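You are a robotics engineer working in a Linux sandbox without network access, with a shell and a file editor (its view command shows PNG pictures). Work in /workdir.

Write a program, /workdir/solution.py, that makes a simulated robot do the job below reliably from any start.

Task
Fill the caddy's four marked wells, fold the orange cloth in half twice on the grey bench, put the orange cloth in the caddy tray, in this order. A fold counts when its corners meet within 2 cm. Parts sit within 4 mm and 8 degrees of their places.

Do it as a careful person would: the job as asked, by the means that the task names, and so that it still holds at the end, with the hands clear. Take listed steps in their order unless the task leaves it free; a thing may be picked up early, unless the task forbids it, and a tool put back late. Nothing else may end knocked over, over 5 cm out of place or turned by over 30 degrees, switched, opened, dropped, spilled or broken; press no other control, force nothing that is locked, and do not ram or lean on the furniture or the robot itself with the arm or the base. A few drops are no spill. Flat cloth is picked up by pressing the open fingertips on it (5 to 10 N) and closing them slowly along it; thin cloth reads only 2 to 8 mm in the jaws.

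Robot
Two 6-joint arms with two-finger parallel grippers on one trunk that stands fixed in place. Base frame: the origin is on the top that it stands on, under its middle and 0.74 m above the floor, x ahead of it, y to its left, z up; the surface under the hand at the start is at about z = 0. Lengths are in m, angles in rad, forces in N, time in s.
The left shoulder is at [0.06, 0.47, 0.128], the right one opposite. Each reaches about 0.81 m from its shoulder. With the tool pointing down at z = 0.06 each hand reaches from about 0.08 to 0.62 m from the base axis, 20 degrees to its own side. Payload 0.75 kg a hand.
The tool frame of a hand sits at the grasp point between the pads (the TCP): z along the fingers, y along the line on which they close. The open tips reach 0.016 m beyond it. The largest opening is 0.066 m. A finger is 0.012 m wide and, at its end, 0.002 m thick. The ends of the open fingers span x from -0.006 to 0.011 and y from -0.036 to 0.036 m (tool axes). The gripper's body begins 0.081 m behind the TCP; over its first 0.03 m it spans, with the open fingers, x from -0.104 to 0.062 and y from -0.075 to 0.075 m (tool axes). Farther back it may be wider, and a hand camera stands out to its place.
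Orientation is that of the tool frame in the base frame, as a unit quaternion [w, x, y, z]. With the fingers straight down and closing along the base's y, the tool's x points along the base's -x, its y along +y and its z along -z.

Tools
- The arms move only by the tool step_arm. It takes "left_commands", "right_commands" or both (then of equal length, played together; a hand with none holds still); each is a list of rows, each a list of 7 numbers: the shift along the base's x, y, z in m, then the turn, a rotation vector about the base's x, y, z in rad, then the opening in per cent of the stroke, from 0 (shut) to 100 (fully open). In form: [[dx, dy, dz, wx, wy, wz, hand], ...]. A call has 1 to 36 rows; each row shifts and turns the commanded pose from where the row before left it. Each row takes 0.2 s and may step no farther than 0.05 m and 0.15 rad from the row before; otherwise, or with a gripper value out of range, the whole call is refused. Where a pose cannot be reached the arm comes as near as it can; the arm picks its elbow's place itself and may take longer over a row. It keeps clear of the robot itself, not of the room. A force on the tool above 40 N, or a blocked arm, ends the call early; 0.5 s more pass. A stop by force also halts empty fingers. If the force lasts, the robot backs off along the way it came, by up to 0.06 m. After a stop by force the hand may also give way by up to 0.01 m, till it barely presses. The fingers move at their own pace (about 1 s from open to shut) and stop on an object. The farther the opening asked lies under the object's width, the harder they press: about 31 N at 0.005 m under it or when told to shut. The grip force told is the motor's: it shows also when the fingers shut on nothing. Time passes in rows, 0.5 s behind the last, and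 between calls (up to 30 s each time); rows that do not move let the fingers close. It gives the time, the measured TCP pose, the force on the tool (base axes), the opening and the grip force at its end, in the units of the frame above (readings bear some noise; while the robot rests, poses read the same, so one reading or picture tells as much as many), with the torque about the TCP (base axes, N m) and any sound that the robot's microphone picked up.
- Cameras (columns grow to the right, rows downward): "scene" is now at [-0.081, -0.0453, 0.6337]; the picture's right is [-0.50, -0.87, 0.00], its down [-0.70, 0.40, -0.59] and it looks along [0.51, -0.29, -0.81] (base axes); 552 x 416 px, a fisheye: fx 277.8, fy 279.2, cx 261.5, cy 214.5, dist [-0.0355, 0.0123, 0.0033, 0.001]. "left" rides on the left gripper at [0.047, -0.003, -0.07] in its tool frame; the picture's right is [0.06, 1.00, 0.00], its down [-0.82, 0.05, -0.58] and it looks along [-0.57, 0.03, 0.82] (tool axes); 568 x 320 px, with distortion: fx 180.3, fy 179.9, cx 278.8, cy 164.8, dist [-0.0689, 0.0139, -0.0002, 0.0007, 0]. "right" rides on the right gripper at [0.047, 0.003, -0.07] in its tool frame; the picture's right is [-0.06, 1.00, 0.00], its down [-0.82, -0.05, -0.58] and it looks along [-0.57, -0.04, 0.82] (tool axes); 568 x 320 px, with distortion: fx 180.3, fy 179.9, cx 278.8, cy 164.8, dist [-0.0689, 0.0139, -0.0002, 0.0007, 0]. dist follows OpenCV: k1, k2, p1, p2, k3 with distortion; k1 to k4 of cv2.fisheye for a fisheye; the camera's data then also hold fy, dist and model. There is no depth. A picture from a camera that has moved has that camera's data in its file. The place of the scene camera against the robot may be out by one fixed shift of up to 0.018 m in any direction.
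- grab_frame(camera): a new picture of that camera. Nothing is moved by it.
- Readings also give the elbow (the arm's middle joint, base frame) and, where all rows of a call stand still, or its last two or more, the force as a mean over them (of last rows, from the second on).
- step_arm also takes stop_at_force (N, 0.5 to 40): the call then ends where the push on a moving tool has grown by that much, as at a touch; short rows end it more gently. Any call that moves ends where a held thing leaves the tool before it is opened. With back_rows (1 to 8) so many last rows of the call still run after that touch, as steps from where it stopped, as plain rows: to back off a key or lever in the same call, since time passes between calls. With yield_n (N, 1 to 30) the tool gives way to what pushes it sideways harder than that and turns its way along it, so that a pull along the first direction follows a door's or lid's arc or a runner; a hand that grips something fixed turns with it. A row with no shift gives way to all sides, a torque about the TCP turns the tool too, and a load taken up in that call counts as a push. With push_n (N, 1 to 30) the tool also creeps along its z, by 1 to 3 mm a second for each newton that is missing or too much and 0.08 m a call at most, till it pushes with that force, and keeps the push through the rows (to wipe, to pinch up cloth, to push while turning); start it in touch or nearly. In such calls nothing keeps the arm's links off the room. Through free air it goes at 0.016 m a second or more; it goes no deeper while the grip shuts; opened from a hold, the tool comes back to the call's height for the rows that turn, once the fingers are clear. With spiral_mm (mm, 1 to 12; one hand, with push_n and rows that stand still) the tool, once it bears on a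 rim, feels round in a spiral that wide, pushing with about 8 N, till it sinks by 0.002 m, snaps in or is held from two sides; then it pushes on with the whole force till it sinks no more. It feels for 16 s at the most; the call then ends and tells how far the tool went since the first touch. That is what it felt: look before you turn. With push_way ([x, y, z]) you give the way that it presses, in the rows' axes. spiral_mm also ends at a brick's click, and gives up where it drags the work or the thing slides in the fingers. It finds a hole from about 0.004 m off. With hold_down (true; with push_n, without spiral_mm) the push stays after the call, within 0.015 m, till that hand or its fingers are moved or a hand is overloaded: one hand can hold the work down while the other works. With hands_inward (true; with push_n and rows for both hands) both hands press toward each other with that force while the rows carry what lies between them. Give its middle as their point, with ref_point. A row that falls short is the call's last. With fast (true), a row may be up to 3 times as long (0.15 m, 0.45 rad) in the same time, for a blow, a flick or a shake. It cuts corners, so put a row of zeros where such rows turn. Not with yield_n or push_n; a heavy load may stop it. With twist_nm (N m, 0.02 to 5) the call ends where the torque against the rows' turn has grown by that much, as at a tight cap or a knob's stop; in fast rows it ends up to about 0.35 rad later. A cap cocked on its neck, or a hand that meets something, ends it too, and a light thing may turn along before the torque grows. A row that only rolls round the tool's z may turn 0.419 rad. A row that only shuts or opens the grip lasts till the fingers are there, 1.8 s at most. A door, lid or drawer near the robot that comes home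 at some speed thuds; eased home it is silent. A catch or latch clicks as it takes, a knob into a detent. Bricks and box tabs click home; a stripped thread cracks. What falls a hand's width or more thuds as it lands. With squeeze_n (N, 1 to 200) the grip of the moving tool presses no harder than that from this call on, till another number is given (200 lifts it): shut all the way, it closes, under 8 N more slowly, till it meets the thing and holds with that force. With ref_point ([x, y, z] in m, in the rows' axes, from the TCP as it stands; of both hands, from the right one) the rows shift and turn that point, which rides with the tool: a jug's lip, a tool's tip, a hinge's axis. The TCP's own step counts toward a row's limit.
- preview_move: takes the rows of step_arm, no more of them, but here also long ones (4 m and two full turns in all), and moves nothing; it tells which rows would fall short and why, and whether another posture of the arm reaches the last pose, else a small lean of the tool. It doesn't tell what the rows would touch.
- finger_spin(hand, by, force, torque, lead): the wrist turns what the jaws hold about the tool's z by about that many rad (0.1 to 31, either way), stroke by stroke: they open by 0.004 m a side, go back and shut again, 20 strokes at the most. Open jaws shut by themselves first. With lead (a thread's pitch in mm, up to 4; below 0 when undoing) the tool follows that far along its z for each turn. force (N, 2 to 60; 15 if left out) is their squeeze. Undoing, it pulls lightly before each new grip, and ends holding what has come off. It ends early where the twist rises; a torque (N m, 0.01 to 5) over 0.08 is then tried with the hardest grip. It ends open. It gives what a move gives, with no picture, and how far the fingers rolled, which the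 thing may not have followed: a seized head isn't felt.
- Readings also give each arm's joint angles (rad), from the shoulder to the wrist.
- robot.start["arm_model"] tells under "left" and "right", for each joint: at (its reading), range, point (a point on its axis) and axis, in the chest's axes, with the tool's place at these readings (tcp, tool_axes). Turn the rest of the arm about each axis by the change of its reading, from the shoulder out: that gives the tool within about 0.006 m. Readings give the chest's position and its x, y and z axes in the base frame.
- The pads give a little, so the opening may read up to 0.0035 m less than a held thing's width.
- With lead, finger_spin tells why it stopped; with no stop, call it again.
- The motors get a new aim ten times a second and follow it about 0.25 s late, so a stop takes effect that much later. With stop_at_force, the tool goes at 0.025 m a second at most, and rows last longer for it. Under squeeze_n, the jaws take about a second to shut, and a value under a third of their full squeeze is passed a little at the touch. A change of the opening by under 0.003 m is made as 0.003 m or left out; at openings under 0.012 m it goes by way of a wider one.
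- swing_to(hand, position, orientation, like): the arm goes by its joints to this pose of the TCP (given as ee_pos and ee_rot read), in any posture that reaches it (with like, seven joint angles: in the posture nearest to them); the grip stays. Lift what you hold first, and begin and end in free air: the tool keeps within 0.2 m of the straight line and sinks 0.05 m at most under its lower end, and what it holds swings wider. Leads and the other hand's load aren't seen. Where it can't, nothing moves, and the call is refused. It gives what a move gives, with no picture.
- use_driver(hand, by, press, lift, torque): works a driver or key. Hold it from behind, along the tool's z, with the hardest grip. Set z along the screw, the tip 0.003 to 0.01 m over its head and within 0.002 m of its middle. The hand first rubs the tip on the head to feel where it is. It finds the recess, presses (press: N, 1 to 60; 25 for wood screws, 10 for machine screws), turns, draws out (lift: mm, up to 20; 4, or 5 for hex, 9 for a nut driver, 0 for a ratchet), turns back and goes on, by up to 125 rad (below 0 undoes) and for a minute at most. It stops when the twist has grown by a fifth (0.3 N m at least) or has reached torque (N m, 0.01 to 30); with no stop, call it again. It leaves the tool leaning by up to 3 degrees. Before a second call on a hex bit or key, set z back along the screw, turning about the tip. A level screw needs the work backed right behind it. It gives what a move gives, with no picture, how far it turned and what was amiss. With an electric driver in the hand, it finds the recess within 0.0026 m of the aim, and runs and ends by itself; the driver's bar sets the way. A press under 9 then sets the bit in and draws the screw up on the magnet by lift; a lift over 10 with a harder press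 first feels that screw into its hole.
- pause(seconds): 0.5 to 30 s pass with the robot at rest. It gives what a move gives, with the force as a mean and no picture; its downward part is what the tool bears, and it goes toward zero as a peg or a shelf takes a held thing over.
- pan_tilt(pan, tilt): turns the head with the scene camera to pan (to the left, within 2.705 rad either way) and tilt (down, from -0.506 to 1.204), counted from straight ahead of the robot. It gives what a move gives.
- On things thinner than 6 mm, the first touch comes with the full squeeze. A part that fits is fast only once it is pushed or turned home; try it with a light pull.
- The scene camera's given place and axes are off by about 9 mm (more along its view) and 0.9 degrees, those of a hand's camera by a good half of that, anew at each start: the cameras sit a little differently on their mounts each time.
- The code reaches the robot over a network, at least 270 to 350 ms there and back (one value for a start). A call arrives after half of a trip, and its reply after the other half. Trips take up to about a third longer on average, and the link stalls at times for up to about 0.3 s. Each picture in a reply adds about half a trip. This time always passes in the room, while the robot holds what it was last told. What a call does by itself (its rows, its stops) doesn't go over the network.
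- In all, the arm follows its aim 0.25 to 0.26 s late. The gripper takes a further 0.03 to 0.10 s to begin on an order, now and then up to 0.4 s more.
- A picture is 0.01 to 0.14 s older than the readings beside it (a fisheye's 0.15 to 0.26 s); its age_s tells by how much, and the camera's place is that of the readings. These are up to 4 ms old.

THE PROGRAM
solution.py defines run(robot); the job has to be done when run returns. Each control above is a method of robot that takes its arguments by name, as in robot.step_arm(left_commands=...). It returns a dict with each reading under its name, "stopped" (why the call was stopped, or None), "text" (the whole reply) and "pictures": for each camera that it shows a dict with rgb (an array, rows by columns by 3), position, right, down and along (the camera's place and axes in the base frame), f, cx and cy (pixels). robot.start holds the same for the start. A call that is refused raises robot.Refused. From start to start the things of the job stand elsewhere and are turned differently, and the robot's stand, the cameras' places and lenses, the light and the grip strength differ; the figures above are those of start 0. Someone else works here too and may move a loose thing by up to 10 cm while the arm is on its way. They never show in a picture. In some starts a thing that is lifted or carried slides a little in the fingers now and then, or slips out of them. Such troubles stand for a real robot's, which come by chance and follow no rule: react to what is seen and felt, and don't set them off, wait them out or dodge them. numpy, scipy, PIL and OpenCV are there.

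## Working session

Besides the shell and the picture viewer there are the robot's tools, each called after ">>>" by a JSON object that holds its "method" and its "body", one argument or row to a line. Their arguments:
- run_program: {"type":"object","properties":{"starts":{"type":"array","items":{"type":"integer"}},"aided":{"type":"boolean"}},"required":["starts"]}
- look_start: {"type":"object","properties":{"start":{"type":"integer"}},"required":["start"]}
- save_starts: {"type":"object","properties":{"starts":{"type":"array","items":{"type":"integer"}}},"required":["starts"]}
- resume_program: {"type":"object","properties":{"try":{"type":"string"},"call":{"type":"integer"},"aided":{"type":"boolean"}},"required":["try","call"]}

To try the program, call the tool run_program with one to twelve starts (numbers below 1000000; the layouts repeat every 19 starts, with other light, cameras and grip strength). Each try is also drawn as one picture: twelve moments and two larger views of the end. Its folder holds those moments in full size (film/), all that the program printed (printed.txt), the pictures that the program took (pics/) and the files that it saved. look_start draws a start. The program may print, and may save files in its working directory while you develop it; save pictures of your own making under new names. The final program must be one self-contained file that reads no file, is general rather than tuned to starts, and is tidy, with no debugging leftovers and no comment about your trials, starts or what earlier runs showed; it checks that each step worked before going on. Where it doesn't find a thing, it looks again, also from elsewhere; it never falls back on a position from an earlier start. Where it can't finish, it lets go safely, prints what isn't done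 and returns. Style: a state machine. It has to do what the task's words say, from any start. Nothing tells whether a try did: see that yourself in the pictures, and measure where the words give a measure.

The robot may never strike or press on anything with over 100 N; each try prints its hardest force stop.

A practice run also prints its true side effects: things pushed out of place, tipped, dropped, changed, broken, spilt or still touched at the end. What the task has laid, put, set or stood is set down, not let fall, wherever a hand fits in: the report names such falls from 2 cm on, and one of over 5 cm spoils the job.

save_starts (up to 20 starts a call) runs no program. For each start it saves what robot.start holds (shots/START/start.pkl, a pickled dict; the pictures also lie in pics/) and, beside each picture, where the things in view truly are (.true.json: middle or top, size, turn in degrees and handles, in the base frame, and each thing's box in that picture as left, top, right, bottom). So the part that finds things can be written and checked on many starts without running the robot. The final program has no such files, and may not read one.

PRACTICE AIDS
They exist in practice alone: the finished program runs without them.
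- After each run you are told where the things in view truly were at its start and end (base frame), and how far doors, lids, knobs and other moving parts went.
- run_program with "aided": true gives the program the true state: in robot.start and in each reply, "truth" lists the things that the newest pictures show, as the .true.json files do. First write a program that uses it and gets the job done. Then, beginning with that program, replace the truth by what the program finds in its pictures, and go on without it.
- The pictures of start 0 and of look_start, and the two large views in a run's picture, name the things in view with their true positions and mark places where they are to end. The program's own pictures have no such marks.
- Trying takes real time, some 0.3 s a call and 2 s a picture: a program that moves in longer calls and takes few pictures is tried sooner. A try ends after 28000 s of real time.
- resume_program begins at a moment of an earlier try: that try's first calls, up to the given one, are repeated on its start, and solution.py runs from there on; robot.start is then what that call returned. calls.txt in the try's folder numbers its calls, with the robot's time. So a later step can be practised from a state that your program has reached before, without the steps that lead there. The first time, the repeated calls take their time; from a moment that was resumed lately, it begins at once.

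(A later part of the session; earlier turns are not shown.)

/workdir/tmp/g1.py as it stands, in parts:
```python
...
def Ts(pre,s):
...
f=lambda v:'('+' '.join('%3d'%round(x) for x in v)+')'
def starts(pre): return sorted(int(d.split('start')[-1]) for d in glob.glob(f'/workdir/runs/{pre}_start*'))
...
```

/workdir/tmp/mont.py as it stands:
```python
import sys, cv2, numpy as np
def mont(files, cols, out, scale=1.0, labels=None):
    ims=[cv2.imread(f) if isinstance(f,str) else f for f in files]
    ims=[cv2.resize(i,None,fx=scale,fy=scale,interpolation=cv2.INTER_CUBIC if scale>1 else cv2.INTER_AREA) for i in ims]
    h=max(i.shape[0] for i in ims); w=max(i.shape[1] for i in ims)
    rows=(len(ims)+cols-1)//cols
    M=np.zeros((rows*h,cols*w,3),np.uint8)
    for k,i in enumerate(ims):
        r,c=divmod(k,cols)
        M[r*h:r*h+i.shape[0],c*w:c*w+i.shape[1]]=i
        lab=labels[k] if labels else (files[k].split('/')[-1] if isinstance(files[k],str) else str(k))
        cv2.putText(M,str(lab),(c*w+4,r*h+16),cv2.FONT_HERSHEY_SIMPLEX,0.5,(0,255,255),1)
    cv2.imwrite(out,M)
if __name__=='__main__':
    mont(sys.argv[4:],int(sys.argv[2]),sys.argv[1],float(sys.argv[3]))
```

```bash
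cd /workdir; cat tmp/g3.py; python tmp/g3.py 076
```

```text
# fold 1 per hand: grip mode, sighting error, tip against the true lower corner, result
exec(open('/workdir/tmp/g1.py').read().replace("__name__=='__main__'","0"))
arr=lambda s:[np.array([float(x) for x in g.replace(',',' ').split()]) for g in re.findall(r'array\(\[(.*?)\]\)',s)]
print('start hand gap | corner-tip@hang | hanglen | sight err(out) touch(out) closed | tip-lower@down (al,lat,z) | upper-lower: down opened lifted ironed | z ironed | lower moved opened')
for pre in sys.argv[1:]:
  for s in starts(pre):
    L=Ts(pre,s); raw=open(f'/workdir/runs/{pre}_start{s}/log.txt').read().splitlines()
    for i in [i for i,x in enumerate(L) if x[0]=='FOLD1']:
        j=max(k for k in range(i) if L[k][0]=='hang'); c=L[j][2]; o=np.argsort(-c[:,2]); up=sorted(o[:2],key=lambda k:-c[k,1]); c=L[i][2]; lo=sorted(o[2:],key=lambda k:-c[k,1])
        left=(c[lo[0]]-c[lo[1]])*[1,1,0]; left/=np.linalg.norm(left); sg=-np.sign(c[lo,0].mean()-365); along=np.cross(left,[0,0,1])*sg; R=np.array([along,left,[0,0,1]])
        d=max(k for k in range(i) if L[k][0]=='down'); tips=arr(L[d+1][4])[:2]; w=max(k for k in range(d) if L[k][0]=='LOWER'); low=arr(L[w][4])
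        rows={x[0]:x[2] for x in L[d:i+4][::-1] if x[2] is not None}
        p=max(k for k in range(j) if L[k][0]=='PINCH'); b=max(k for k in range(p) if L[k][0]=='before'); cb=L[b][2]
        for h,hand in enumerate(('left','right')):
            H=L[j-2+h][4]; gap=float(H.split()[3]); rel=arr(H)[0]; tipz=L[j][2][up[h],2]-rel[2]
            inward=(cb[lo].mean(0)-cb[up].mean(0))*[1,1,0]; inward/=np.linalg.norm(inward)
            cl=[x for x in L[b-2:b] if hand in x[4]][0][4]; err=arr(cl)[0]@inward
            n0=L[b][3]; t=[l for l in raw if re.match(r'#\d+ touch '+hand,l) and int(l.split()[0][1:])>n0][0]; t=np.array(re.findall(r'\[(.*?)\]',t)[0].split(),float)
            q=[l for l in raw if re.match(r'#\d+ closed '+hand,l) and int(l.split()[0][1:])>n0][0]; q=np.array(re.findall(r'\[(.*?)\]',q)[0].split(),float); sn=np.sign(q[1])
            bias=low[2*h+1]*[1,1,0]; tip=R@(1000*tips[h]+bias-rows['down'][lo[h]]*[1,1,0])
            u=lambda t:R@(rows[t][up[h]]-rows[t][lo[h]])
            print('%2d'%s,hand[0],'%.1f'%(1000*gap),f(R@rel),'len %3d'%(tipz-L[j][2][lo[h],2]),'| bite %3d'%(35-err+sn*t[1]),'(%3d %3d %3d)'%(-err,sn*t[1],sn*q[1]),'|',f(tip),'|',' '.join('%4d'%u(t)[0] for t in('down','opened','FOLD1','FOLD1p') if t in rows),'| z %2d %2d'%(rows['FOLD1'][up[h],2],rows.get('FOLD1p',rows['FOLD1'])[up[h],2]),'| %3d'%((rows['opened'][lo[h]]-rows['down'][lo[h]])@along), '| zb %2d %2d'%(cb[up[h],2],rows['down'][lo[h],2]))
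start hand gap | corner-tip@hang | hanglen | sight err(out) touch(out) closed | tip-lower@down (al,lat,z) | upper-lower: down opened lifted ironed | z ironed | lower moved opened
 1 l 1.9 ( -1  15  26) len 238 | bite  25 ( -7  -2  23) | ( 27  -9  13) |   23  -26  -26  -25 | z  5  5 |   2 | zb  9 10
 1 r 3.1 ( -1   1  11) len 241 | bite  34 ( -4   4  31) | ( 26  13  14) |   24   24   21   -1 | z 10 10 | -28 | zb  9  5
 2 l 2.2 ( -6  24   7) len 247 | bite  29 ( -3  -2  22) | ( 28  -9  15) |   26    9   10    7 | z  5  5 |   0 | zb  1 10
 2 r 2.0 (  1   3  -3) len 253 | bite  39 (  0   4  30) | ( 30   9  16) |   29   -1   -1   -1 | z  1  1 |   0 | zb  5  4
 5 l 2.0 ( -3  19   1) len 241 | bite  35 (  1   0  21) | ( 18 -24  13) |   13  -21  -21  -21 | z  2  2 |   1 | zb  1 16
 5 r 2.0 ( 20  -5  16) len 250 | bite  28 ( -4  -2  21) | ( 32  26  11) |   36   14   14   14 | z 16 16 | -13 | zb  9  1
 7 l 1.7 (-11  16   8) len 241 | bite  35 (  1  -1  25) | ( 40 -18  15) |   28   13   14   12 | z  8  7 |   3 | zb 10  7
 7 r 1.9 ( -3 -22  -1) len 250 | bite  36 (  1   0  18) | ( 36  25  15) |   33    5    6    0 | z 10  6 |  -6 | zb  2  1
 9 l 2.2 ( -5  21   0) len 240 | bite  34 (  0   0  21) | ( 29 -25  14) |   23   -6   -6  -17 | z  3  1 |   0 | zb  1  4
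 9 r 1.8 (  1 -27  -4) len 272 | bite  28 ( -1  -4  12) | ( 29  12  15) |   19   10   10    9 | z  4  1 |   0 | zb 10  1
11 l 2.4 (  0  13  12) len 236 | bite  32 ( -1  -1  23) | ( 36  -8  14) |   29    9    8    6 | z 13 10 |   2 | zb  4 12
11 r 1.9 ( -6   2   0) len 247 | bite  35 (  0   0  25) | ( 26  25  15) |   24    7    8    7 | z  3  3 | -36 | zb  3  6
12 l 2.4 (-13   5   6) len 234 | bite  39 (  5   0  25) | ( 26 -18  14) |   32    4    4   -7 | z  8  2 |   0 | zb  1  1
12 r 1.9 ( -3 -23  17) len 248 | bite  36 (  0   1  23) | ( 26  42  20) |   18   -6   -7   -5 | z 14 16 |  -3 | zb  7 10
16 l 2.3 (  3  25  14) len 231 | bite  29 ( -4   0  25) | ( 34  -9  15) |   27   -6   -6  -16 | z 13 14 |  -2 | zb 11 14
16 r 2.3 (  7 -11  11) len 239 | bite  30 ( -7   2  24) | ( 29  22  16) |   21   66   44   37 | z  4  1 | -31 | zb  5  5
17 l 7.4 (  2  13   0) len 250 | bite  30 ( -3   0  28) | ( 36 -15  14) |   25   11   11    5 | z  9  5 |   0 | zb  1  9
17 r 2.1 ( -9 -12   2) len 233 | bite  44 (  7   1  19) | ( 25  22  12) |   20   -9   -9   -9 | z  4  1 |  -1 | zb  1  1
18 l 2.2 ( -3  27   2) len 247 | bite  30 ( -2  -2  22) | ( 31  -4  16) |   30    1    1   -2 | z  4  4 |  -2 | zb  4  1
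18 r 2.2 ( -2 -12  19) len 236 | bite  33 (  0   0  21) | ( 25  24  16) |   23  -12  -12  -16 | z 15 13 |  -6 | zb 10  8
```

```bash
cd /workdir; cat tmp/g4.py; python tmp/g4.py 076; cat tmp/after.py; cat tmp/raw.py
```

```text
# fold 2, left hand
exec(open('/workdir/tmp/g1.py').read().replace("__name__=='__main__'","0"))
arr=lambda s:[np.array([float(x) for x in g.replace(',',' ').split()]) for g in re.findall(r'array\(\[(.*?)\]\)',s)]
for pre in sys.argv[1:]:
  for s in starts(pre):
    L=Ts(pre,s); raw=open(f'/workdir/runs/{pre}_start{s}/log.txt').read().splitlines()
    for i in [i for i,x in enumerate(L) if x[0]=='FOLD2']:
        j=max(k for k in range(i) if L[k][0]=='before'); cb=L[j][2]; o=np.argsort(cb[:,0]); near=list(o[:2]); far=list(o[2:])
        h=max(k for k in range(j) if L[k][0]=='hang'); top=set(np.argsort(-L[h][2][:,2])[:2])
        a1,b1=sorted(near,key=lambda k:k in top); a0,b0=sorted(far,key=lambda k:k in top)
        cl=[np.array(re.findall(r'\[(.*?)\]',x[4])[0].split(),float)*1000 for x in L[j-2:j]]; n0=L[j][3]
        nxt=lambda key:[l for l in raw if re.match(r'#\d+ '+key,l) and int(l.split()[0][1:])>n0][0]
        vec=lambda l:np.array(re.findall(r'\[(.*?)\]',l)[0].split(),float)
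        d=max(k for k in range(i) if L[k][0]=='down'); tips=[1000*t for t in arr(L[d+1][4])[:2]]; w=max(k for k in range(d) if L[k][0]=='LOWER'); low=arr(L[w][4]); cd=L[d][2]
        pe=[x for x in L[j:] if x[0]=='peeled'][0]; H=[x for x in L[j:] if x[0]=='HOLD']; up=[x for x in L[j:] if x[0]=='up'][0][2]
        tipup=None
        for x in H[2:3]:
            k=int(re.search(r'\((\d), array',x[4])[1]); tipup=up[k]-arr(x[4])[0]
        print('--%2d'%s,'seen W %3d'%np.linalg.norm(cl[0]-cl[1]),'a1-seen',f(cb[a1]-cl[0]),'b1-seen',f(cb[b1]-cl[0]),'touch',f(vec(nxt('touch left'))),'closed',f(vec(nxt('closed left'))),'gap %.1f %.1f'%(1000*float(H[2][4].split()[3]),1000*float(H[3][4].split()[3])),'| up a1',f(up[a1]-tipup),'b1',f(up[b1]-tipup))
        t=1000*low[0]; print('     low n',L[w][4].split()[2],'W %3d'%(1000*np.linalg.norm(low[0]-low[2])),'dir %.0f'%np.degrees(np.arctan2((low[0]-low[2])[0],(low[0]-low[2])[1])),'a0-seen',f(cd[a0]-t),'b0-seen',f(cd[b0]-t),'tip-seen',f(tips[0]-t),'span %d'%np.linalg.norm(tips[0]-tips[1]),'a1-tip',f(cd[a1]-tips[0]),'b1-tip',f(cd[b1]-tips[0]),'end a1-tip',f(L[i][2][a1]-tips[0]),'b1',f(L[i][2][b1]-tips[0]))
-- 1 seen W 128 a1-seen (  0  -5   4) b1-seen (  6  -3  10) touch (  2   0   4) closed ( -1  22   7) gap 3.1 2.9 | up a1 (  3   7  11) b1 (  5  13  18)
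     low n 2 W 152 dir -9 a0-seen ( 11 -32   8) b0-seen (  8  -5   6) tip-seen (-30 -46  23) span 73 a1-tip ( 11   7  16) b1-tip ( 14  13  19) end a1-tip ( 40  11 -17) b1 ( 42  39 -22)
-- 2 seen W 116 a1-seen (  6   4   4) b1-seen ( 26   6   1) touch ( -4   4   5) closed ( -6  26   8) gap 3.6 6.8 | up a1 (  4  26  -4) b1 (  6  29   9)
     low n 2 W 120 dir -15 a0-seen (  6  -5   9) b0-seen (  8  -5  13) tip-seen (-27 -41  20) span 60 a1-tip ( -4  20   2) b1-tip (  4  24  13) end a1-tip ( 32  37  -7) b1 ( 29  41  -7)
-- 5 seen W 124 a1-seen (  2  -6   9) b1-seen (  2   7   8) touch ( -1   1   0) closed ( -4  23   2) gap 2.9 2.9 | up a1 (  4  18   1) b1 (  1  30  22)
     low n 2 W 110 dir -5 a0-seen (  2  -5   1) b0-seen (  6   0  11) tip-seen (-36 -22  22) span 72 a1-tip (  3  16   4) b1-tip ( 13  29  22) end a1-tip ( 49  21  -2) b1 ( 62  25 -13)
-- 7 seen W 138 a1-seen (  0  -1   1) b1-seen ( 10   0   7) touch ( -1   1   0) closed ( -3  23   3) gap 3.8 4.2 | up a1 ( -4  19  -3) b1 (  3  15  22)
     low n 2 W 140 dir -8 a0-seen (  4  -2   7) b0-seen (  9 -14   7) tip-seen (-33 -32  22) span 86 a1-tip ( -2  19   3) b1-tip ( 16  16  21) end a1-tip ( 31  26  -1) b1 ( 42  26 -14)
-- 9 seen W 106 a1-seen (  3   4   2) b1-seen ( 12  21   1) touch ( -1   1   2) closed ( -5  26   5) gap 2.5 4.5 | up a1 (  2  18  11) b1 ( -6  33  16)
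     low n 1 W 100 dir 0 a0-seen (-12  32   1) b0-seen ( -8  23   3) tip-seen (-38 -26  20) span 49 a1-tip (  8  17  11) b1-tip (  8  35  17) end a1-tip ( 24  20 -14) b1 ( 41  39  -6)
--11 seen W 116 a1-seen ( -2   2   6) b1-seen ( 11  -2   3) touch ( -4   2  -1) closed ( -8  26   1) gap 3.0 2.7 | up a1 ( -4   7  16) b1 ( -4   9  25)
     low n 2 W 121 dir -7 a0-seen ( -8  11   8) b0-seen (  1   4  11) tip-seen (-33 -35  22) span 57 a1-tip (  4   9  11) b1-tip ( 10  12  17) end a1-tip ( 28  30 -12) b1 ( 34  35 -12)
--16 seen W 119 a1-seen ( -4   3   1) b1-seen ( -8 -25   3) touch ( -2   2  -3) closed ( -4  24   0) gap 7.2 2.7 | up a1 ( -7   9  -7) b1 ( -5  -3  -4)
     low n 2 W 100 dir -7 a0-seen ( -6   7   8) b0-seen (-23  14  19) tip-seen (-36 -19  20) span 72 a1-tip ( -9   9  -5) b1-tip ( -3  -2   0) end a1-tip (  6  23  -1) b1 ( 34  18  -5)
--17 seen W 146 a1-seen (-19 -18   1) b1-seen (-10   2   3) touch ( -5   2  -2) closed ( -8  16  -2) gap 4.8 2.7 | up a1 ( -6  -3  -7) b1 (-14  28  10)
     low n 2 W 143 dir -11 a0-seen ( -9   6   5) b0-seen ( -4   1   6) tip-seen (-31 -31  22) span 91 a1-tip (-11  -2  -9) b1-tip ( -9  32   8) end a1-tip ( 69  23 -10) b1 ( 61  49 -21)
--18 seen W 117 a1-seen (  2   6   6) b1-seen ( 21  23  14) touch (  0   2  -1) closed ( -2  23   2) gap 7.3 2.4 | up a1 (  0  18  -2) b1 ( 10  38  16)
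     low n 2 W 132 dir -3 a0-seen ( -5  -4   1) b0-seen (  2   0   7) tip-seen (-33 -37  22) span 66 a1-tip (-20  24  11) b1-tip ( 16  39   7) end a1-tip (  6  31  -4) b1 ( 19  46 -21)
# after.py PREFIX regex offsets letters cols scale starts...: debug pictures near the first log line matching
import sys,re,glob,os
sys.path.insert(0,'/workdir/tmp')
from mont import mont
pre,rx,count,letters,cols,scale=sys.argv[1:7]; fs=[];lb=[]
for s in sys.argv[7:]:
    r=f'/workdir/runs/{pre}_start{s}'; m=re.search(rf'^#(\d+) .*{rx}',open(r+'/log.txt').read(),re.M)
    if not m: continue
    f=sorted((x for x in glob.glob(f'{r}/[{letters}]0*.jpg') if int(x[-8:-4])>=int(m[1])),key=lambda x:x[-8:-4])[:int(count)]
    fs+=f; lb+=[f'{s}:{x[-9:-4]}' for x in f]
mont(fs,int(cols),'/workdir/tmp/a.png',float(scale),lb)
# raw.py PREFIX cols scale start:n ... raw pictures by the log's call number
import sys,glob,pickle,os
sys.path.insert(0,'/workdir/tmp')
from mont import mont
pre,cols,scale=sys.argv[1:4]; fs=[];lb=[]
for a in sys.argv[4:]:
    s,ns=a.split(':'); r=f'/workdir/runs/{pre}_start{s}'; f=open(r+'/data.pkl','rb'); grabs=[]
    try:
        while 1:
            d=pickle.load(f)
            if d['name']=='grab_frame': grabs.append(d['n'])
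    except EOFError: pass
    pics=sorted(glob.glob(r+'/pics/*.png'),key=lambda x:int(os.path.basename(x).split('_')[0]))[-len(grabs):]
    for n in ns.split(','):
        i=min(range(len(grabs)),key=lambda i:abs(grabs[i]-int(n))); fs.append(pics[i]); lb.append(f'{s}:{grabs[i]}')
mont(fs,int(cols),'/workdir/tmp/a.png',float(scale),lb)
```

```bash
cd /workdir; for s in 2 5 12; do grep -nE "LOWER|T before|T FOLD" runs/076_start$s/log.txt | cut -c1-60 | tr '\n' ';' | sed -E 's/[0-9]+:#/#/g; s/ \[[^;]*//g'; echo; done
```

```text
#207 T before 0.69 0.027;#238 T before 0.99 0.012;#254 LOWER 2;#260 LOWER 2;#264 T FOLD1 0.49 0.018;#270 T FOLD1p 0.49 0.016;#288 T before 0.5 0.017;#303 LOWER 2;#309 LOWER 2;#314 LOWER 2;#324 T FOLD2 0.26 0.03;#330 T before 0.26 0.03;
#199 T before 0.69 0.039;#231 T before 0.98 0.012;#245 LOWER 2;#251 LOWER 2;#257 T FOLD1 0.51 0.017;#264 T FOLD1p 0.51 0.017;#282 T before 0.51 0.017;#306 T before 0.49 0.019;#321 LOWER 2;#326 LOWER 2;#336 T FOLD2 0.29 0.02;#351 T before 0.28 0.021;
#215 T before 0.46 0.033;#237 T before 0.42 0.033;#272 T before 0.96 0.027;#295 T before 0.93 0.026;#312 LOWER 2;#318 LOWER 2;#345 T before 0.97 0.016;#359 LOWER 2;#362 LOWER 2;#368 T FOLD1 0.49 0.023;#375 T FOLD1p 0.49 0.017;#393 T before 0.5 0.016;#408 LOWER 2;#414 LOWER 2;#420 LOWER 2;#445 T before 0.29 0.039;
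```

```bash
cd /workdir; python tmp/raw.py 076 2 1.3 2:237,238,259,260 5:230,231,250,251
```

```text
(no output)
```

View /workdir/tmp/a.png

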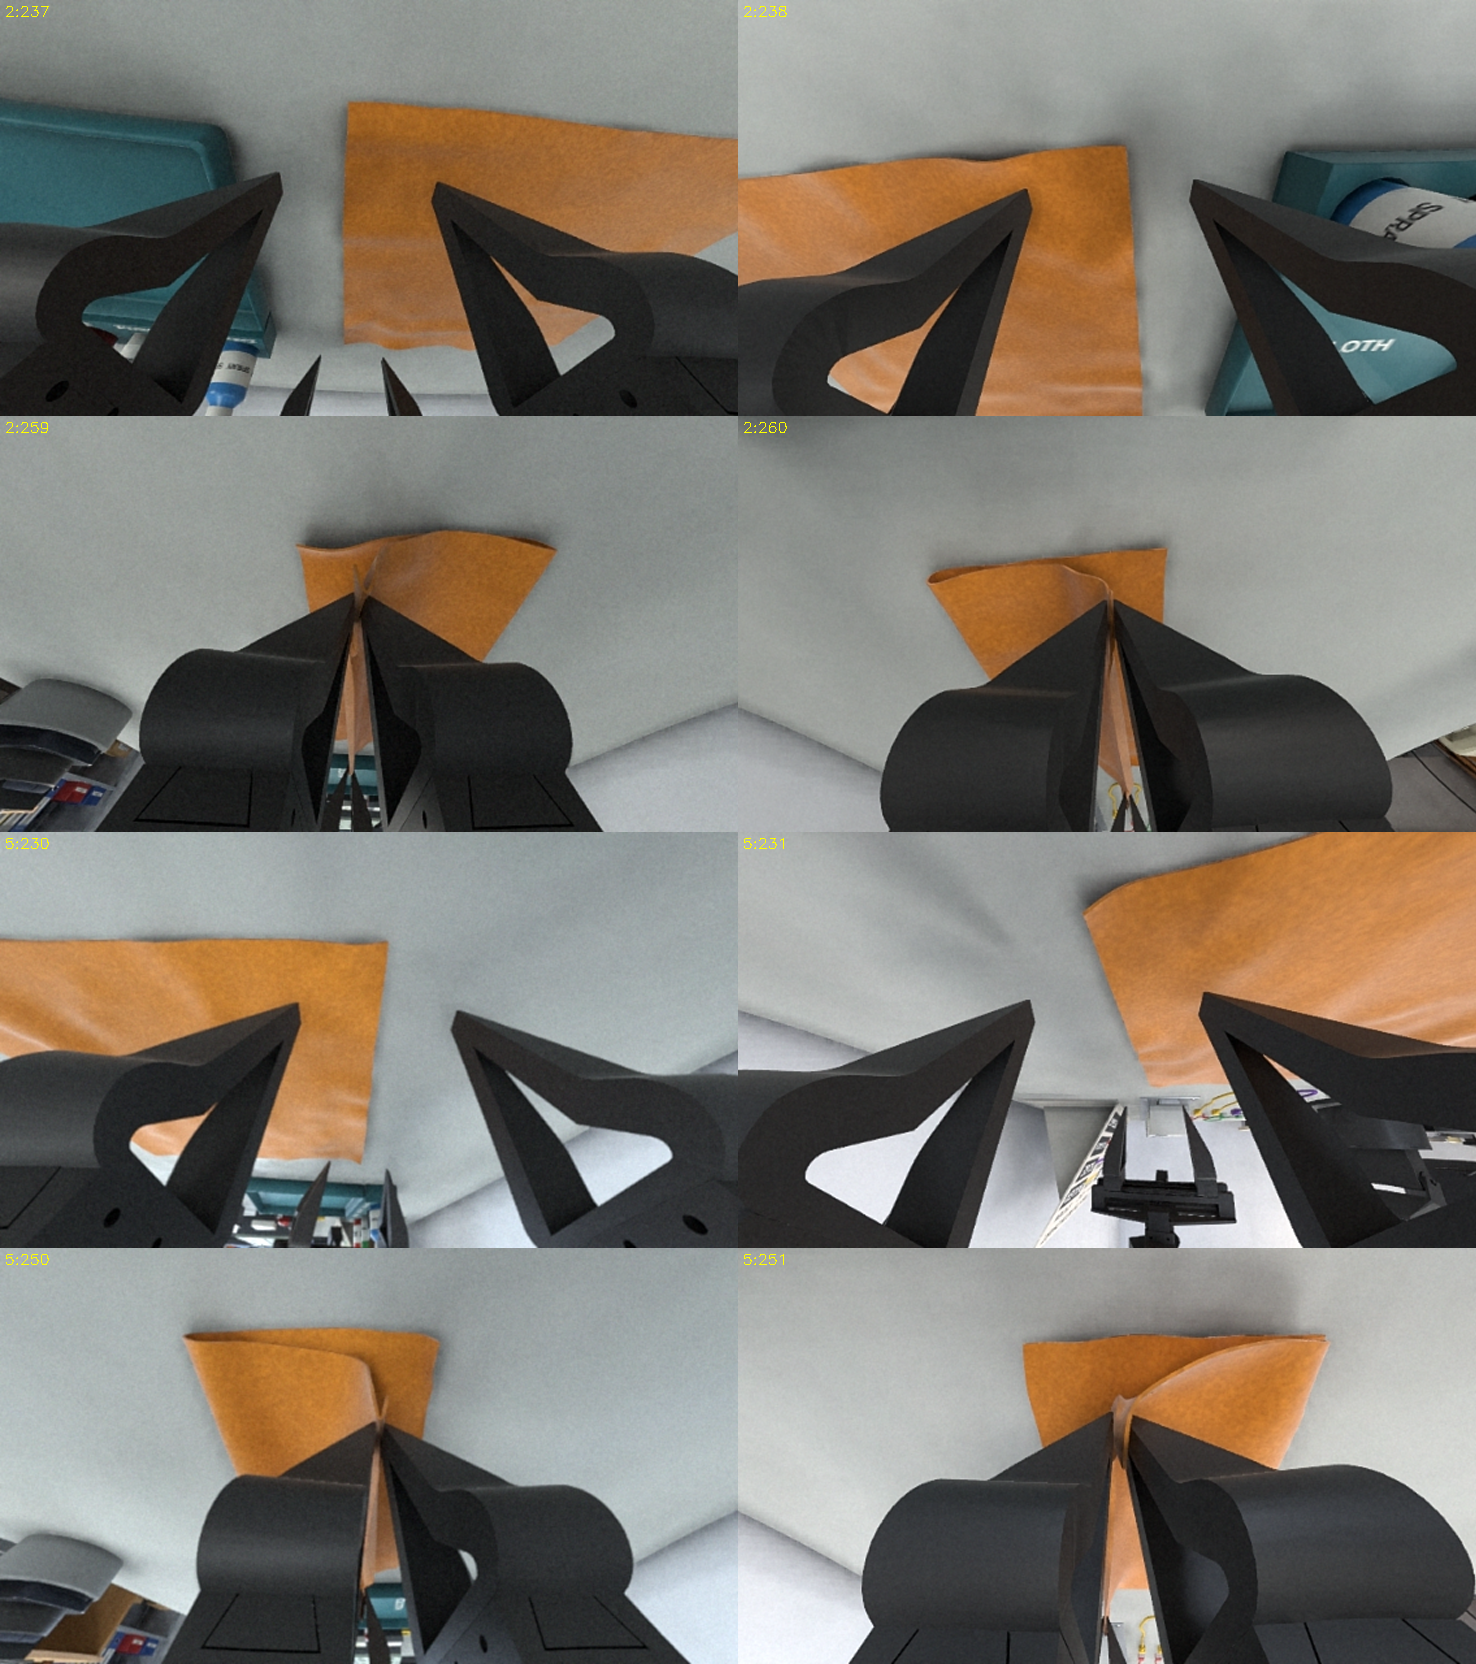

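```bash
cd /workdir; cat tmp/g1.py | head -30; cat > tmp/g6.py <<'E'
# the carry: corners against a0 in the frame (pull, left of pull, z)
exec(open('/workdir/tmp/g1.py').read().replace("__name__=='__main__'","0"))
for pre in sys.argv[1:]:
  for s in starts(pre):
    L=Ts(pre,s); F=[i for i,x in enumerate(L) if x[0]=='FOLD2']
    if not F: continue
    i=F[-1]; j=max(k for k in range(i) if L[k][0]=='before'); cb=L[j][2]; o=np.argsort(cb[:,0]); near=list(o[:2]); far=list(o[2:])
    h=max(k for k in range(j) if L[k][0]=='hang'); top=set(np.argsort(-L[h][2][:,2])[:2])
    a1,b1=sorted(near,key=lambda k:k in top); a0,b0=sorted(far,key=lambda k:k in top)
    print('--',s)
    for x in L[i:]:
        if x[2] is not None:
            c=x[2]; d=np.linalg.norm(c[:,None]-c,axis=2).max(); d2=np.linalg.norm((c[:,None]-c)[...,:2],axis=2).max()
            print('   %-8s'%x[0],'a0',f(c[a0]),'b0',f(c[b0]-c[a0]),'b1',f(c[b1]-c[a0]),'a1',f(c[a1]-c[a0]),'max %d xy %d'%(d,d2))
E
python tmp/g6.py 076
```

```text
# fold-1 story: upper minus lower corner (along, left, z) per side, in mm
import sys,re,glob,numpy as np
def Ts(pre,s):
    out=[];state=None
    for l in open(f'/workdir/runs/{pre}_start{s}/log.txt'):
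        if '== STATE' in l: state=l.split()[3]
        if re.match(r'#\d+ T ',l):
            c=np.array([[int(v) for v in g.split()] for g in re.findall(r'\[([-\d ]+)\]',l.split('meet')[0])],float)
            out.append((l.split()[2],state,c,int(l.split()[0][1:]),l))
        elif re.match(r'#\d+ (PINCH|LOWER|AREA|corner|  tips|HOLD)',l): out.append((l.split()[1],state,None,int(l.split()[0][1:]),l))
    return out
f=lambda v:'('+' '.join('%3d'%round(x) for x in v)+')'
def starts(pre): return sorted(int(d.split('start')[-1]) for d in glob.glob(f'/workdir/runs/{pre}_start*'))
if __name__=='__main__':
  pre=sys.argv[1]
  for s in sys.argv[2:] or starts(pre):
    L=Ts(pre,s); I=[i for i,x in enumerate(L) if x[0]=='FOLD1']
    for i in I:
        j=max(k for k in range(i) if L[k][0]=='hang'); c=L[j][2]; o=np.argsort(-c[:,2]); up=sorted(o[:2],key=lambda k:-c[k,1]); c=L[i][2]; lo=sorted(o[2:],key=lambda k:-c[k,1])
        left=(c[lo[0]]-c[lo[1]])*[1,1,0]; left/=np.linalg.norm(left); sg=-np.sign(c[lo,0].mean()-365); along=np.cross(left,[0,0,1])*sg; R=np.array([along,left,[0,0,1]])
        p=max(k for k in range(j) if L[k][0]=='PINCH'); pin=L[p][4].split(); ins=re.findall(r'float64\((.*?)\)',L[p][4])
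        print('--',s,'sense',int(sg),'PINCH',pin[2],[round(1000*float(x)) for x in ins[:2]],ins[2:],'upper span',round(np.linalg.norm(c[up[0]]-c[up[1]])),'lower',round(np.linalg.norm(c[lo[0]]-c[lo[1]])))
        k=max(k for k in range(i) if L[k][0]=='short'); rows=[x for x in L[k+1:] if x[2] is not None]; downs=[x for x in rows if x[0]=='down' and x[3]<=L[i][3]]
        c0=downs[0][2]
        for x in [downs[0],downs[-1]]+[x for x in rows if x[3]>downs[-1][3] and x[0] in('opened','FOLD1','FOLD1p','before')][:4]:
            c=x[2]
            if x[0]=='before':
                left=(c[lo[0]]-c[lo[1]])*[1,1,0]; left/=np.linalg.norm(left); R=np.array([np.cross(left,[0,0,1])*sg,left,[0,0,1]])
            print('   %-7s'%x[0],'L',f(R@(c[up[0]]-c[lo[0]])),'R',f(R@(c[up[1]]-c[lo[1]])),'' if x[0]=='before' else ' lower moved '+f(R@(c[lo[0]]-c0[lo[0]]))+f(R@(c[lo[1]]-c0[lo[1]])), ' z',c[lo,2].astype(int))
-- 1
   FOLD2    a0 (365 124   1) b0 ( -7  27   4) b1 (  3  21   0) a1 (  1  -7   5) max 34 xy 34
   survey   a0 (365 124   1) b0 ( -7  27   4) b1 (  3  21   0) a1 (  1  -7   5) max 34 xy 34
   before   a0 (365 124   1) b0 ( -7  27   4) b1 (  3  21   0) a1 (  1  -7   5) max 34 xy 34
   pinched  a0 (367 118   1) b0 ( -5  27   3) b1 (  4  22   0) a1 (  4  -5   8) max 33 xy 33
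   carry    a0 (365 -12   1) b0 (  2  28   3) b1 ( 10  21   0) a1 (  3  -6   8) max 34 xy 34
   carry    a0 (359 -90  10) b0 (  4  20  -7) b1 ( 13  12  -6) a1 (  7  -5  17) max 34 xy 25
   carry    a0 (356 -159   5) b0 (  4  19   5) b1 ( 14  14   1) a1 (  9 -14   7) max 33 xy 33
   carry    a0 (356 -160   5) b0 (  4  19   5) b1 ( 14  14   1) a1 ( 10 -14   8) max 33 xy 33
   STOWED   a0 (356 -160   5) b0 (  4  19   5) b1 ( 14  14   1) a1 ( 10 -14   8) max 33 xy 33
   END      a0 (356 -160   5) b0 (  4  19   5) b1 ( 14  14   1) a1 ( 10 -14   8) max 33 xy 33
   LAST     a0 (356 -160   5) b0 (  4  19   5) b1 ( 14  14   1) a1 ( 10 -14   8) max 33 xy 33
-- 2
   FOLD2    a0 (358 124   1) b0 ( -1   7   1) b1 ( -5  -2  12) a1 ( -2  -6  12) max 17 xy 13
   survey   a0 (358 124   1) b0 ( -1   7   1) b1 ( -5  -2  12) a1 ( -2  -6  12) max 17 xy 13
   before   a0 (358 124   1) b0 ( -1   7   1) b1 ( -5  -2  12) a1 ( -2  -6  12) max 17 xy 13
   pinched  a0 (374 112   1) b0 (  2   7   2) b1 ( -6   3  13) a1 ( -1   0  11) max 14 xy 8
   carry    a0 (376 -29   1) b0 (  2   6   0) b1 ( -4   6  11) a1 (  1   3   9) max 13 xy 7
   carry    a0 (380 -123  19) b0 (  6  -2  -1) b1 ( -1  -9   7) a1 (  6 -11   4) max 13 xy 12
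   carry    a0 (378 -180   6) b0 (  7  -6   2) b1 ( -1  -9  12) a1 (  8 -12  12) max 18 xy 14
   carry    a0 (378 -180   7) b0 (  8  -7   1) b1 ( -1 -10  12) a1 (  7 -13  12) max 19 xy 14
   STOWED   a0 (378 -180   7) b0 (  8  -6   1) b1 ( -1  -9  11) a1 (  7 -12  12) max 18 xy 13
   END      a0 (378 -180   7) b0 (  8  -6   1) b1 ( -1  -9  11) a1 (  7 -12  12) max 18 xy 13
   LAST     a0 (378 -180   7) b0 (  8  -6   1) b1 ( -1  -9  11) a1 (  7 -12  12) max 18 xy 13
-- 5
   FOLD2    a0 (346 115   1) b0 (  4   6   6) b1 ( 30   2   8) a1 ( 17  -2  19) max 31 xy 30
   survey   a0 (346 115   1) b0 (  4   6   6) b1 ( 30   2   8) a1 ( 17  -2  19) max 31 xy 30
   survey   a0 (461 100   1) b0 (  4   6   6) b1 ( 30   1   8) a1 ( 16  -2  19) max 31 xy 30
   before   a0 (461 100   1) b0 (  4   6   6) b1 ( 30   1   8) a1 ( 16  -2  19) max 31 xy 30
   pinched  a0 (457 107   1) b0 (  5   5   6) b1 ( 30   0   8) a1 ( 19  -6  17) max 31 xy 30
   carry    a0 (444  21   1) b0 (  4   6   5) b1 ( 31   4   7) a1 ( 22  -3  15) max 32 xy 31
   carry    a0 (451 -73   1) b0 (  5   4   2) b1 ( 31   3   4) a1 ( 28  -3  11) max 31 xy 31
   carry    a0 (447 -143   5) b0 (  4   1   6) b1 ( 30  -1   9) a1 ( 26 -10  13) max 31 xy 30
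   carry    a0 (447 -144   5) b0 (  4   2   6) b1 ( 30   0   9) a1 ( 26  -9  13) max 31 xy 30
   STOWED   a0 (447 -144   5) b0 (  4   2   6) b1 ( 30   0   9) a1 ( 25  -8  14) max 31 xy 30
   END      a0 (447 -144   5) b0 (  4   2   6) b1 ( 30   0   9) a1 ( 25  -8  14) max 31 xy 30
   LAST     a0 (447 -144   5) b0 (  4   2   6) b1 ( 30   0   9) a1 ( 25  -8  14) max 31 xy 30
-- 7
   FOLD2    a0 (353 198   5) b0 (  8 -11  -2) b1 (  8  -3   3) a1 ( -3  -3  16) max 22 xy 13
   survey   a0 (353 198   5) b0 (  8 -11  -2) b1 (  8  -3   3) a1 ( -3  -3  16) max 22 xy 13
   survey   a0 (647 143   5) b0 (  5 -13  -1) b1 (  7  -5   3) a1 ( -5  -2  16) max 22 xy 14
   before   a0 (647 143   5) b0 (  5 -13  -1) b1 (  7  -5   3) a1 ( -5  -2  16) max 22 xy 14
   pinched  a0 (642 150   4) b0 (  8 -11   0) b1 (  7  -3   4) a1 ( -6  -4  17) max 23 xy 15
   carry    a0 (629  71   4) b0 (  6 -12  -1) b1 (  7  -4   4) a1 ( -5  -3  16) max 22 xy 14
   carry    a0 (615 -15   2) b0 (  8 -15   2) b1 (  9  -7   3) a1 (  1   1  12) max 20 xy 17
   carry    a0 (594 -75  10) b0 ( 11 -15  -5) b1 ( 12  -8   2) a1 (  0  -6  14) max 23 xy 18
   carry    a0 (594 -77  10) b0 ( 11 -15  -5) b1 ( 12  -8   2) a1 (  0  -5  14) max 24 xy 18
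   STOWED   a0 (594 -77  10) b0 ( 11 -15  -5) b1 ( 12  -9   2) a1 (  0  -7  14) max 23 xy 18
   END      a0 (594 -77  10) b0 ( 11 -15  -5) b1 ( 12  -9   2) a1 (  0  -7  14) max 23 xy 18
   LAST     a0 (594 -77  10) b0 ( 11 -15  -5) b1 ( 12  -9   2) a1 (  0  -7  14) max 23 xy 18
-- 9
   FOLD2    a0 (348 179   1) b0 (  5  -8   3) b1 ( 25 -21  13) a1 (  8 -40   5) max 41 xy 40
   survey   a0 (348 179   1) b0 (  5  -8   3) b1 ( 25 -21  13) a1 (  8 -40   5) max 41 xy 40
   survey   a0 (320 138   1) b0 (  5  -8   3) b1 ( 25 -20  14) a1 (  9 -40   5) max 41 xy 41
   before   a0 (320 138   1) b0 (  5  -8   3) b1 ( 25 -20  14) a1 (  9 -40   5) max 41 xy 41
   pinched  a0 (331 139   1) b0 (  4  -7   3) b1 ( 23 -21  13) a1 (  4 -39   7) max 39 xy 39
   carry    a0 (353  37   1) b0 (  4  -9   2) b1 ( 21 -23  13) a1 ( -1 -38   8) max 38 xy 38
   carry    a0 (361 -61   3) b0 (  4  -3  20) b1 ( 20 -16  31) a1 ( -3 -32  30) max 43 xy 32
   carry    a0 (364 -131   5) b0 (  5 -12   3) b1 ( 20 -28  15) a1 ( -4 -41  10) max 42 xy 41
   carry    a0 (364 -131   5) b0 (  5 -11   3) b1 ( 21 -26  14) a1 ( -3 -40   9) max 41 xy 40
   STOWED   a0 (364 -131   5) b0 (  5 -15   3) b1 ( 21 -30  14) a1 ( -2 -44   6) max 44 xy 44
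   END      a0 (364 -131   5) b0 (  5 -15   3) b1 ( 21 -30  14) a1 ( -2 -44   6) max 44 xy 44
   LAST     a0 (364 -131   5) b0 (  5 -15   3) b1 ( 21 -30  14) a1 ( -2 -44   6) max 44 xy 44
-- 11
   FOLD2    a0 (351 180   5) b0 ( 10  -6  -1) b1 ( 10 -11   5) a1 (  3 -16   5) max 17 xy 16
   survey   a0 (351 180   5) b0 ( 10  -6  -1) b1 ( 10 -11   5) a1 (  3 -16   5) max 17 xy 16
   survey   a0 (269 128   4) b0 ( 10  -6   0) b1 ( 10 -11   6) a1 (  3 -16   6) max 17 xy 16
   before   a0 (269 128   4) b0 ( 10  -6   0) b1 ( 10 -11   6) a1 (  3 -16   6) max 17 xy 16
   pinched  a0 (277 116   4) b0 (  9  -7   0) b1 (  8 -12   6) a1 (  1 -17   5) max 17 xy 17
   carry    a0 (287  29   3) b0 (  9  -7   0) b1 (  8 -11   5) a1 (  2 -16   5) max 16 xy 16
   carry    a0 (295 -58   1) b0 ( 12 -11   7) b1 ( 10  -8  22) a1 (  5 -13  23) max 26 xy 16
   carry    a0 (303 -129  13) b0 ( 15 -13  -7) b1 ( 15 -18   0) a1 (  9 -23   0) max 24 xy 24
   carry    a0 (303 -129  13) b0 ( 16 -14  -7) b1 ( 15 -17  -1) a1 ( 10 -22  -1) max 24 xy 24
   STOWED   a0 (303 -129  13) b0 ( 16 -13  -7) b1 ( 15 -17  -1) a1 ( 10 -22  -1) max 24 xy 24
   END      a0 (303 -129  13) b0 ( 16 -13  -7) b1 ( 15 -17  -1) a1 ( 10 -22  -1) max 24 xy 24
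   LAST     a0 (303 -129  13) b0 ( 16 -13  -7) b1 ( 15 -17  -1) a1 ( 10 -22  -1) max 24 xy 24
-- 16
   FOLD2    a0 (364 171   6) b0 (-18   4  11) b1 (  9 -18   9) a1 (-19 -13  13) max 34 xy 34
   survey   a0 (364 171   6) b0 (-18   4  11) b1 (  9 -18   9) a1 (-19 -13  13) max 34 xy 34
   before   a0 (364 171   6) b0 (-18   4  11) b1 (  9 -18   9) a1 (-19 -13  13) max 34 xy 34
   pinched  a0 (365 170   5) b0 (-18   5  11) b1 (  8 -18  12) a1 (-21 -14  13) max 34 xy 34
   carry    a0 (354 106   8) b0 (-18   2  12) b1 ( 14 -63  10) a1 ( -6 -62   7) max 72 xy 72
   carry    a0 (306  66   8) b0 (-16  -7  13) b1 ( 69 -113  15) a1 ( 44 -111  15) max 135 xy 135
   carry    a0 (279 -14  12) b0 (-15  -6  10) b1 ( 90 -111   5) a1 ( 68 -113   8) max 148 xy 148
   carry    a0 (279 -15  12) b0 (-15  -5  10) b1 ( 90 -110   4) a1 ( 68 -112   8) max 148 xy 148
   STOWED   a0 (279 -15  12) b0 (-15  -5  10) b1 ( 90 -110   4) a1 ( 67 -112   8) max 148 xy 148
   END      a0 (279 -15  12) b0 (-15  -5  10) b1 ( 90 -110   4) a1 ( 67 -112   8) max 148 xy 148
   END      a0 (272 -23   7) b0 (-15  -4   7) b1 ( 93 -105   8) a1 ( 65 -110  12) max 147 xy 147
   END      a0 (273 -23   8) b0 (-16  -4   7) b1 ( 86 -109   9) a1 ( 54 -113  11) max 146 xy 146
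   END      a0 (273 -23   8) b0 (-16  -4   8) b1 ( 84 -112   8) a1 ( 50 -117  11) max 147 xy 147
   LAST     a0 (273 -23   8) b0 (-16  -4   8) b1 ( 84 -112   8) a1 ( 50 -117  11) max 147 xy 147
-- 17
   FOLD2    a0 (334 226   4) b0 (  4  -7   1) b1 ( 23  11  -3) a1 ( 31 -15   8) max 35 xy 34
   survey   a0 (334 226   4) b0 (  4  -7   0) b1 ( 23  11  -3) a1 ( 31 -15   8) max 35 xy 34
   survey   a0 (237 168   4) b0 (  5  -7   0) b1 ( 22  14  -3) a1 ( 34 -12   8) max 36 xy 36
   before   a0 (237 168   4) b0 (  5  -7   0) b1 ( 22  14  -3) a1 ( 34 -12   8) max 36 xy 36
   pinched  a0 (224 163   4) b0 (  6  -7   0) b1 ( 22  15  -3) a1 ( 34 -10   8) max 36 xy 35
   carry    a0 (252  66   4) b0 (  9 -10  -2) b1 ( 26  13  -3) a1 ( 37 -11   5) max 38 xy 38
   carry    a0 (284 -20  11) b0 (  9 -12   7) b1 ( 25  11  10) a1 ( 36 -14  22) max 44 xy 38
   carry    a0 (294 -86   8) b0 ( 12 -15  -3) b1 ( 27   6   5) a1 ( 38 -16   5) max 41 xy 41
   carry    a0 (294 -86   9) b0 ( 12 -16  -4) b1 ( 27   7   4) a1 ( 38 -16   3) max 41 xy 41
   STOWED   a0 (294 -86   9) b0 ( 12 -15  -4) b1 ( 27   8   3) a1 ( 39 -15   3) max 41 xy 41
   END      a0 (294 -86   9) b0 ( 12 -15  -4) b1 ( 27   8   3) a1 ( 39 -15   3) max 41 xy 41
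   LAST     a0 (294 -86   9) b0 ( 12 -15  -4) b1 ( 27   8   3) a1 ( 39 -15   3) max 41 xy 41
-- 18
   FOLD2    a0 (357  31   1) b0 ( 10   5   3) b1 ( -3  12   0) a1 (-16  -3  17) max 30 xy 27
   survey   a0 (357  31   1) b0 ( 10   5   3) b1 ( -3  12   0) a1 (-16  -3  17) max 30 xy 27
   survey   a0 (419   5   1) b0 ( 10   6   2) b1 ( -3  13   0) a1 (-15  -3  17) max 30 xy 26
   before   a0 (419   5   1) b0 ( 10   6   2) b1 ( -3  13   0) a1 (-15  -3  17) max 30 xy 26
   pinched  a0 (422  12   1) b0 ( 11   4   1) b1 ( -2  10   0) a1 (-14 -11  17) max 33 xy 29
   carry    a0 (438 -88   1) b0 ( 11   5   0) b1 ( -1  10   0) a1 (-12 -11  15) max 31 xy 28
   carry    a0 (444 -181   1) b0 ( 14   2  10) b1 (  5   4  11) a1 ( -5 -11  38) max 39 xy 23
   carry    a0 (445 -236   5) b0 ( 16  -5   0) b1 (  6  -4   5) a1 ( -3 -27  16) max 33 xy 29
   carry    a0 (446 -239   5) b0 ( 15  -4   0) b1 (  6  -4   5) a1 ( -3 -26  17) max 33 xy 28
   STOWED   a0 (446 -238   5) b0 ( 15  -5   0) b1 (  6  -5   5) a1 ( -2 -27  17) max 32 xy 27
   END      a0 (446 -238   5) b0 ( 15  -5   0) b1 (  6  -5   5) a1 ( -2 -27  17) max 32 xy 27
   LAST     a0 (446 -238   5) b0 ( 15  -5   0) b1 (  6  -5   5) a1 ( -2 -27  17) max 32 xy 27
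```

```bash
cd /workdir; grep -E "LOWER|T (over|down|FOLD2)|PINCH" runs/076_start9/log.txt | tail -12 | cut -c1-260; python tmp/after.py 076 "T over" 6 h 6 0.7 9 1 11
```

```text
#223 PINCH 213 {'left': np.float64(0.018781614744766976), 'right': np.float64(0.019396231509484763)} [np.float64(0.89), np.float64(0.7)]
#228 LOWER 2 [(np.float64(0.57), array([0.4259, 0.2635, 0.    ]), (3, array([-5,  0,  2]))), (np.float64(0.81), array([ 0.4444, -0.0029,  0.    ]), (0, array([-7, -3,  1])))]
#232 T down 0.49 0.055 [439  -7   1] [417 -16  47] [397 256  43] [421 264   2] meet [48, 51]
#234 LOWER 2 [(np.float64(0.63), array([0.4242, 0.2639, 0.    ]), (3, array([-3,  0,  2]))), (np.float64(0.86), array([ 0.4424, -0.0042,  0.    ]), (0, array([-3, -3,  1])))]
#238 T down 0.5 0.03 [440  -7   1] [421 -18  23] [398 257  18] [421 264   4] meet [27, 31]
#275 PINCH 49 {'left': np.float64(0.024961612015028663), 'right': np.float64(0.02404543205990285)} [np.float64(0.06), np.float64(0.92)]
#278 T over 0.25 0.062 [358 177   1] [362 168   2] [326 142  62] [331 126  55] meet [9, 18]
#280 LOWER 1 [(1.0, array([0.3716, 0.1468, 0.    ]), (1, array([-10,  21,   2]))), (np.float64(0.48), array([0.3713, 0.0463, 0.    ]), (3, array([-38,  80,  56])))]
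#283 T down 0.25 0.057 [358 177   1] [363 168   2] [334 152  57] [338 138  49] meet [10, 16, 61, 64, 64, 65]
#285 LOWER 1 [(1.0, array([0.37  , 0.1451, 0.    ]), (1, array([-7, 23,  2]))), (np.float64(0.63), array([0.3697, 0.0446, 0.    ]), (3, array([-31,  92,  49])))]
#288 T down 0.25 0.037 [358 177   1] [362 168   3] [340 154  37] [340 136  31] meet [10, 18, 42, 46, 47, 53]
#296 T FOLD2 0.26 0.022 [348 179   1] [353 171   4] [373 158  14] [356 139   6] meet [9, 25, 26, 32, 35, 41]
```

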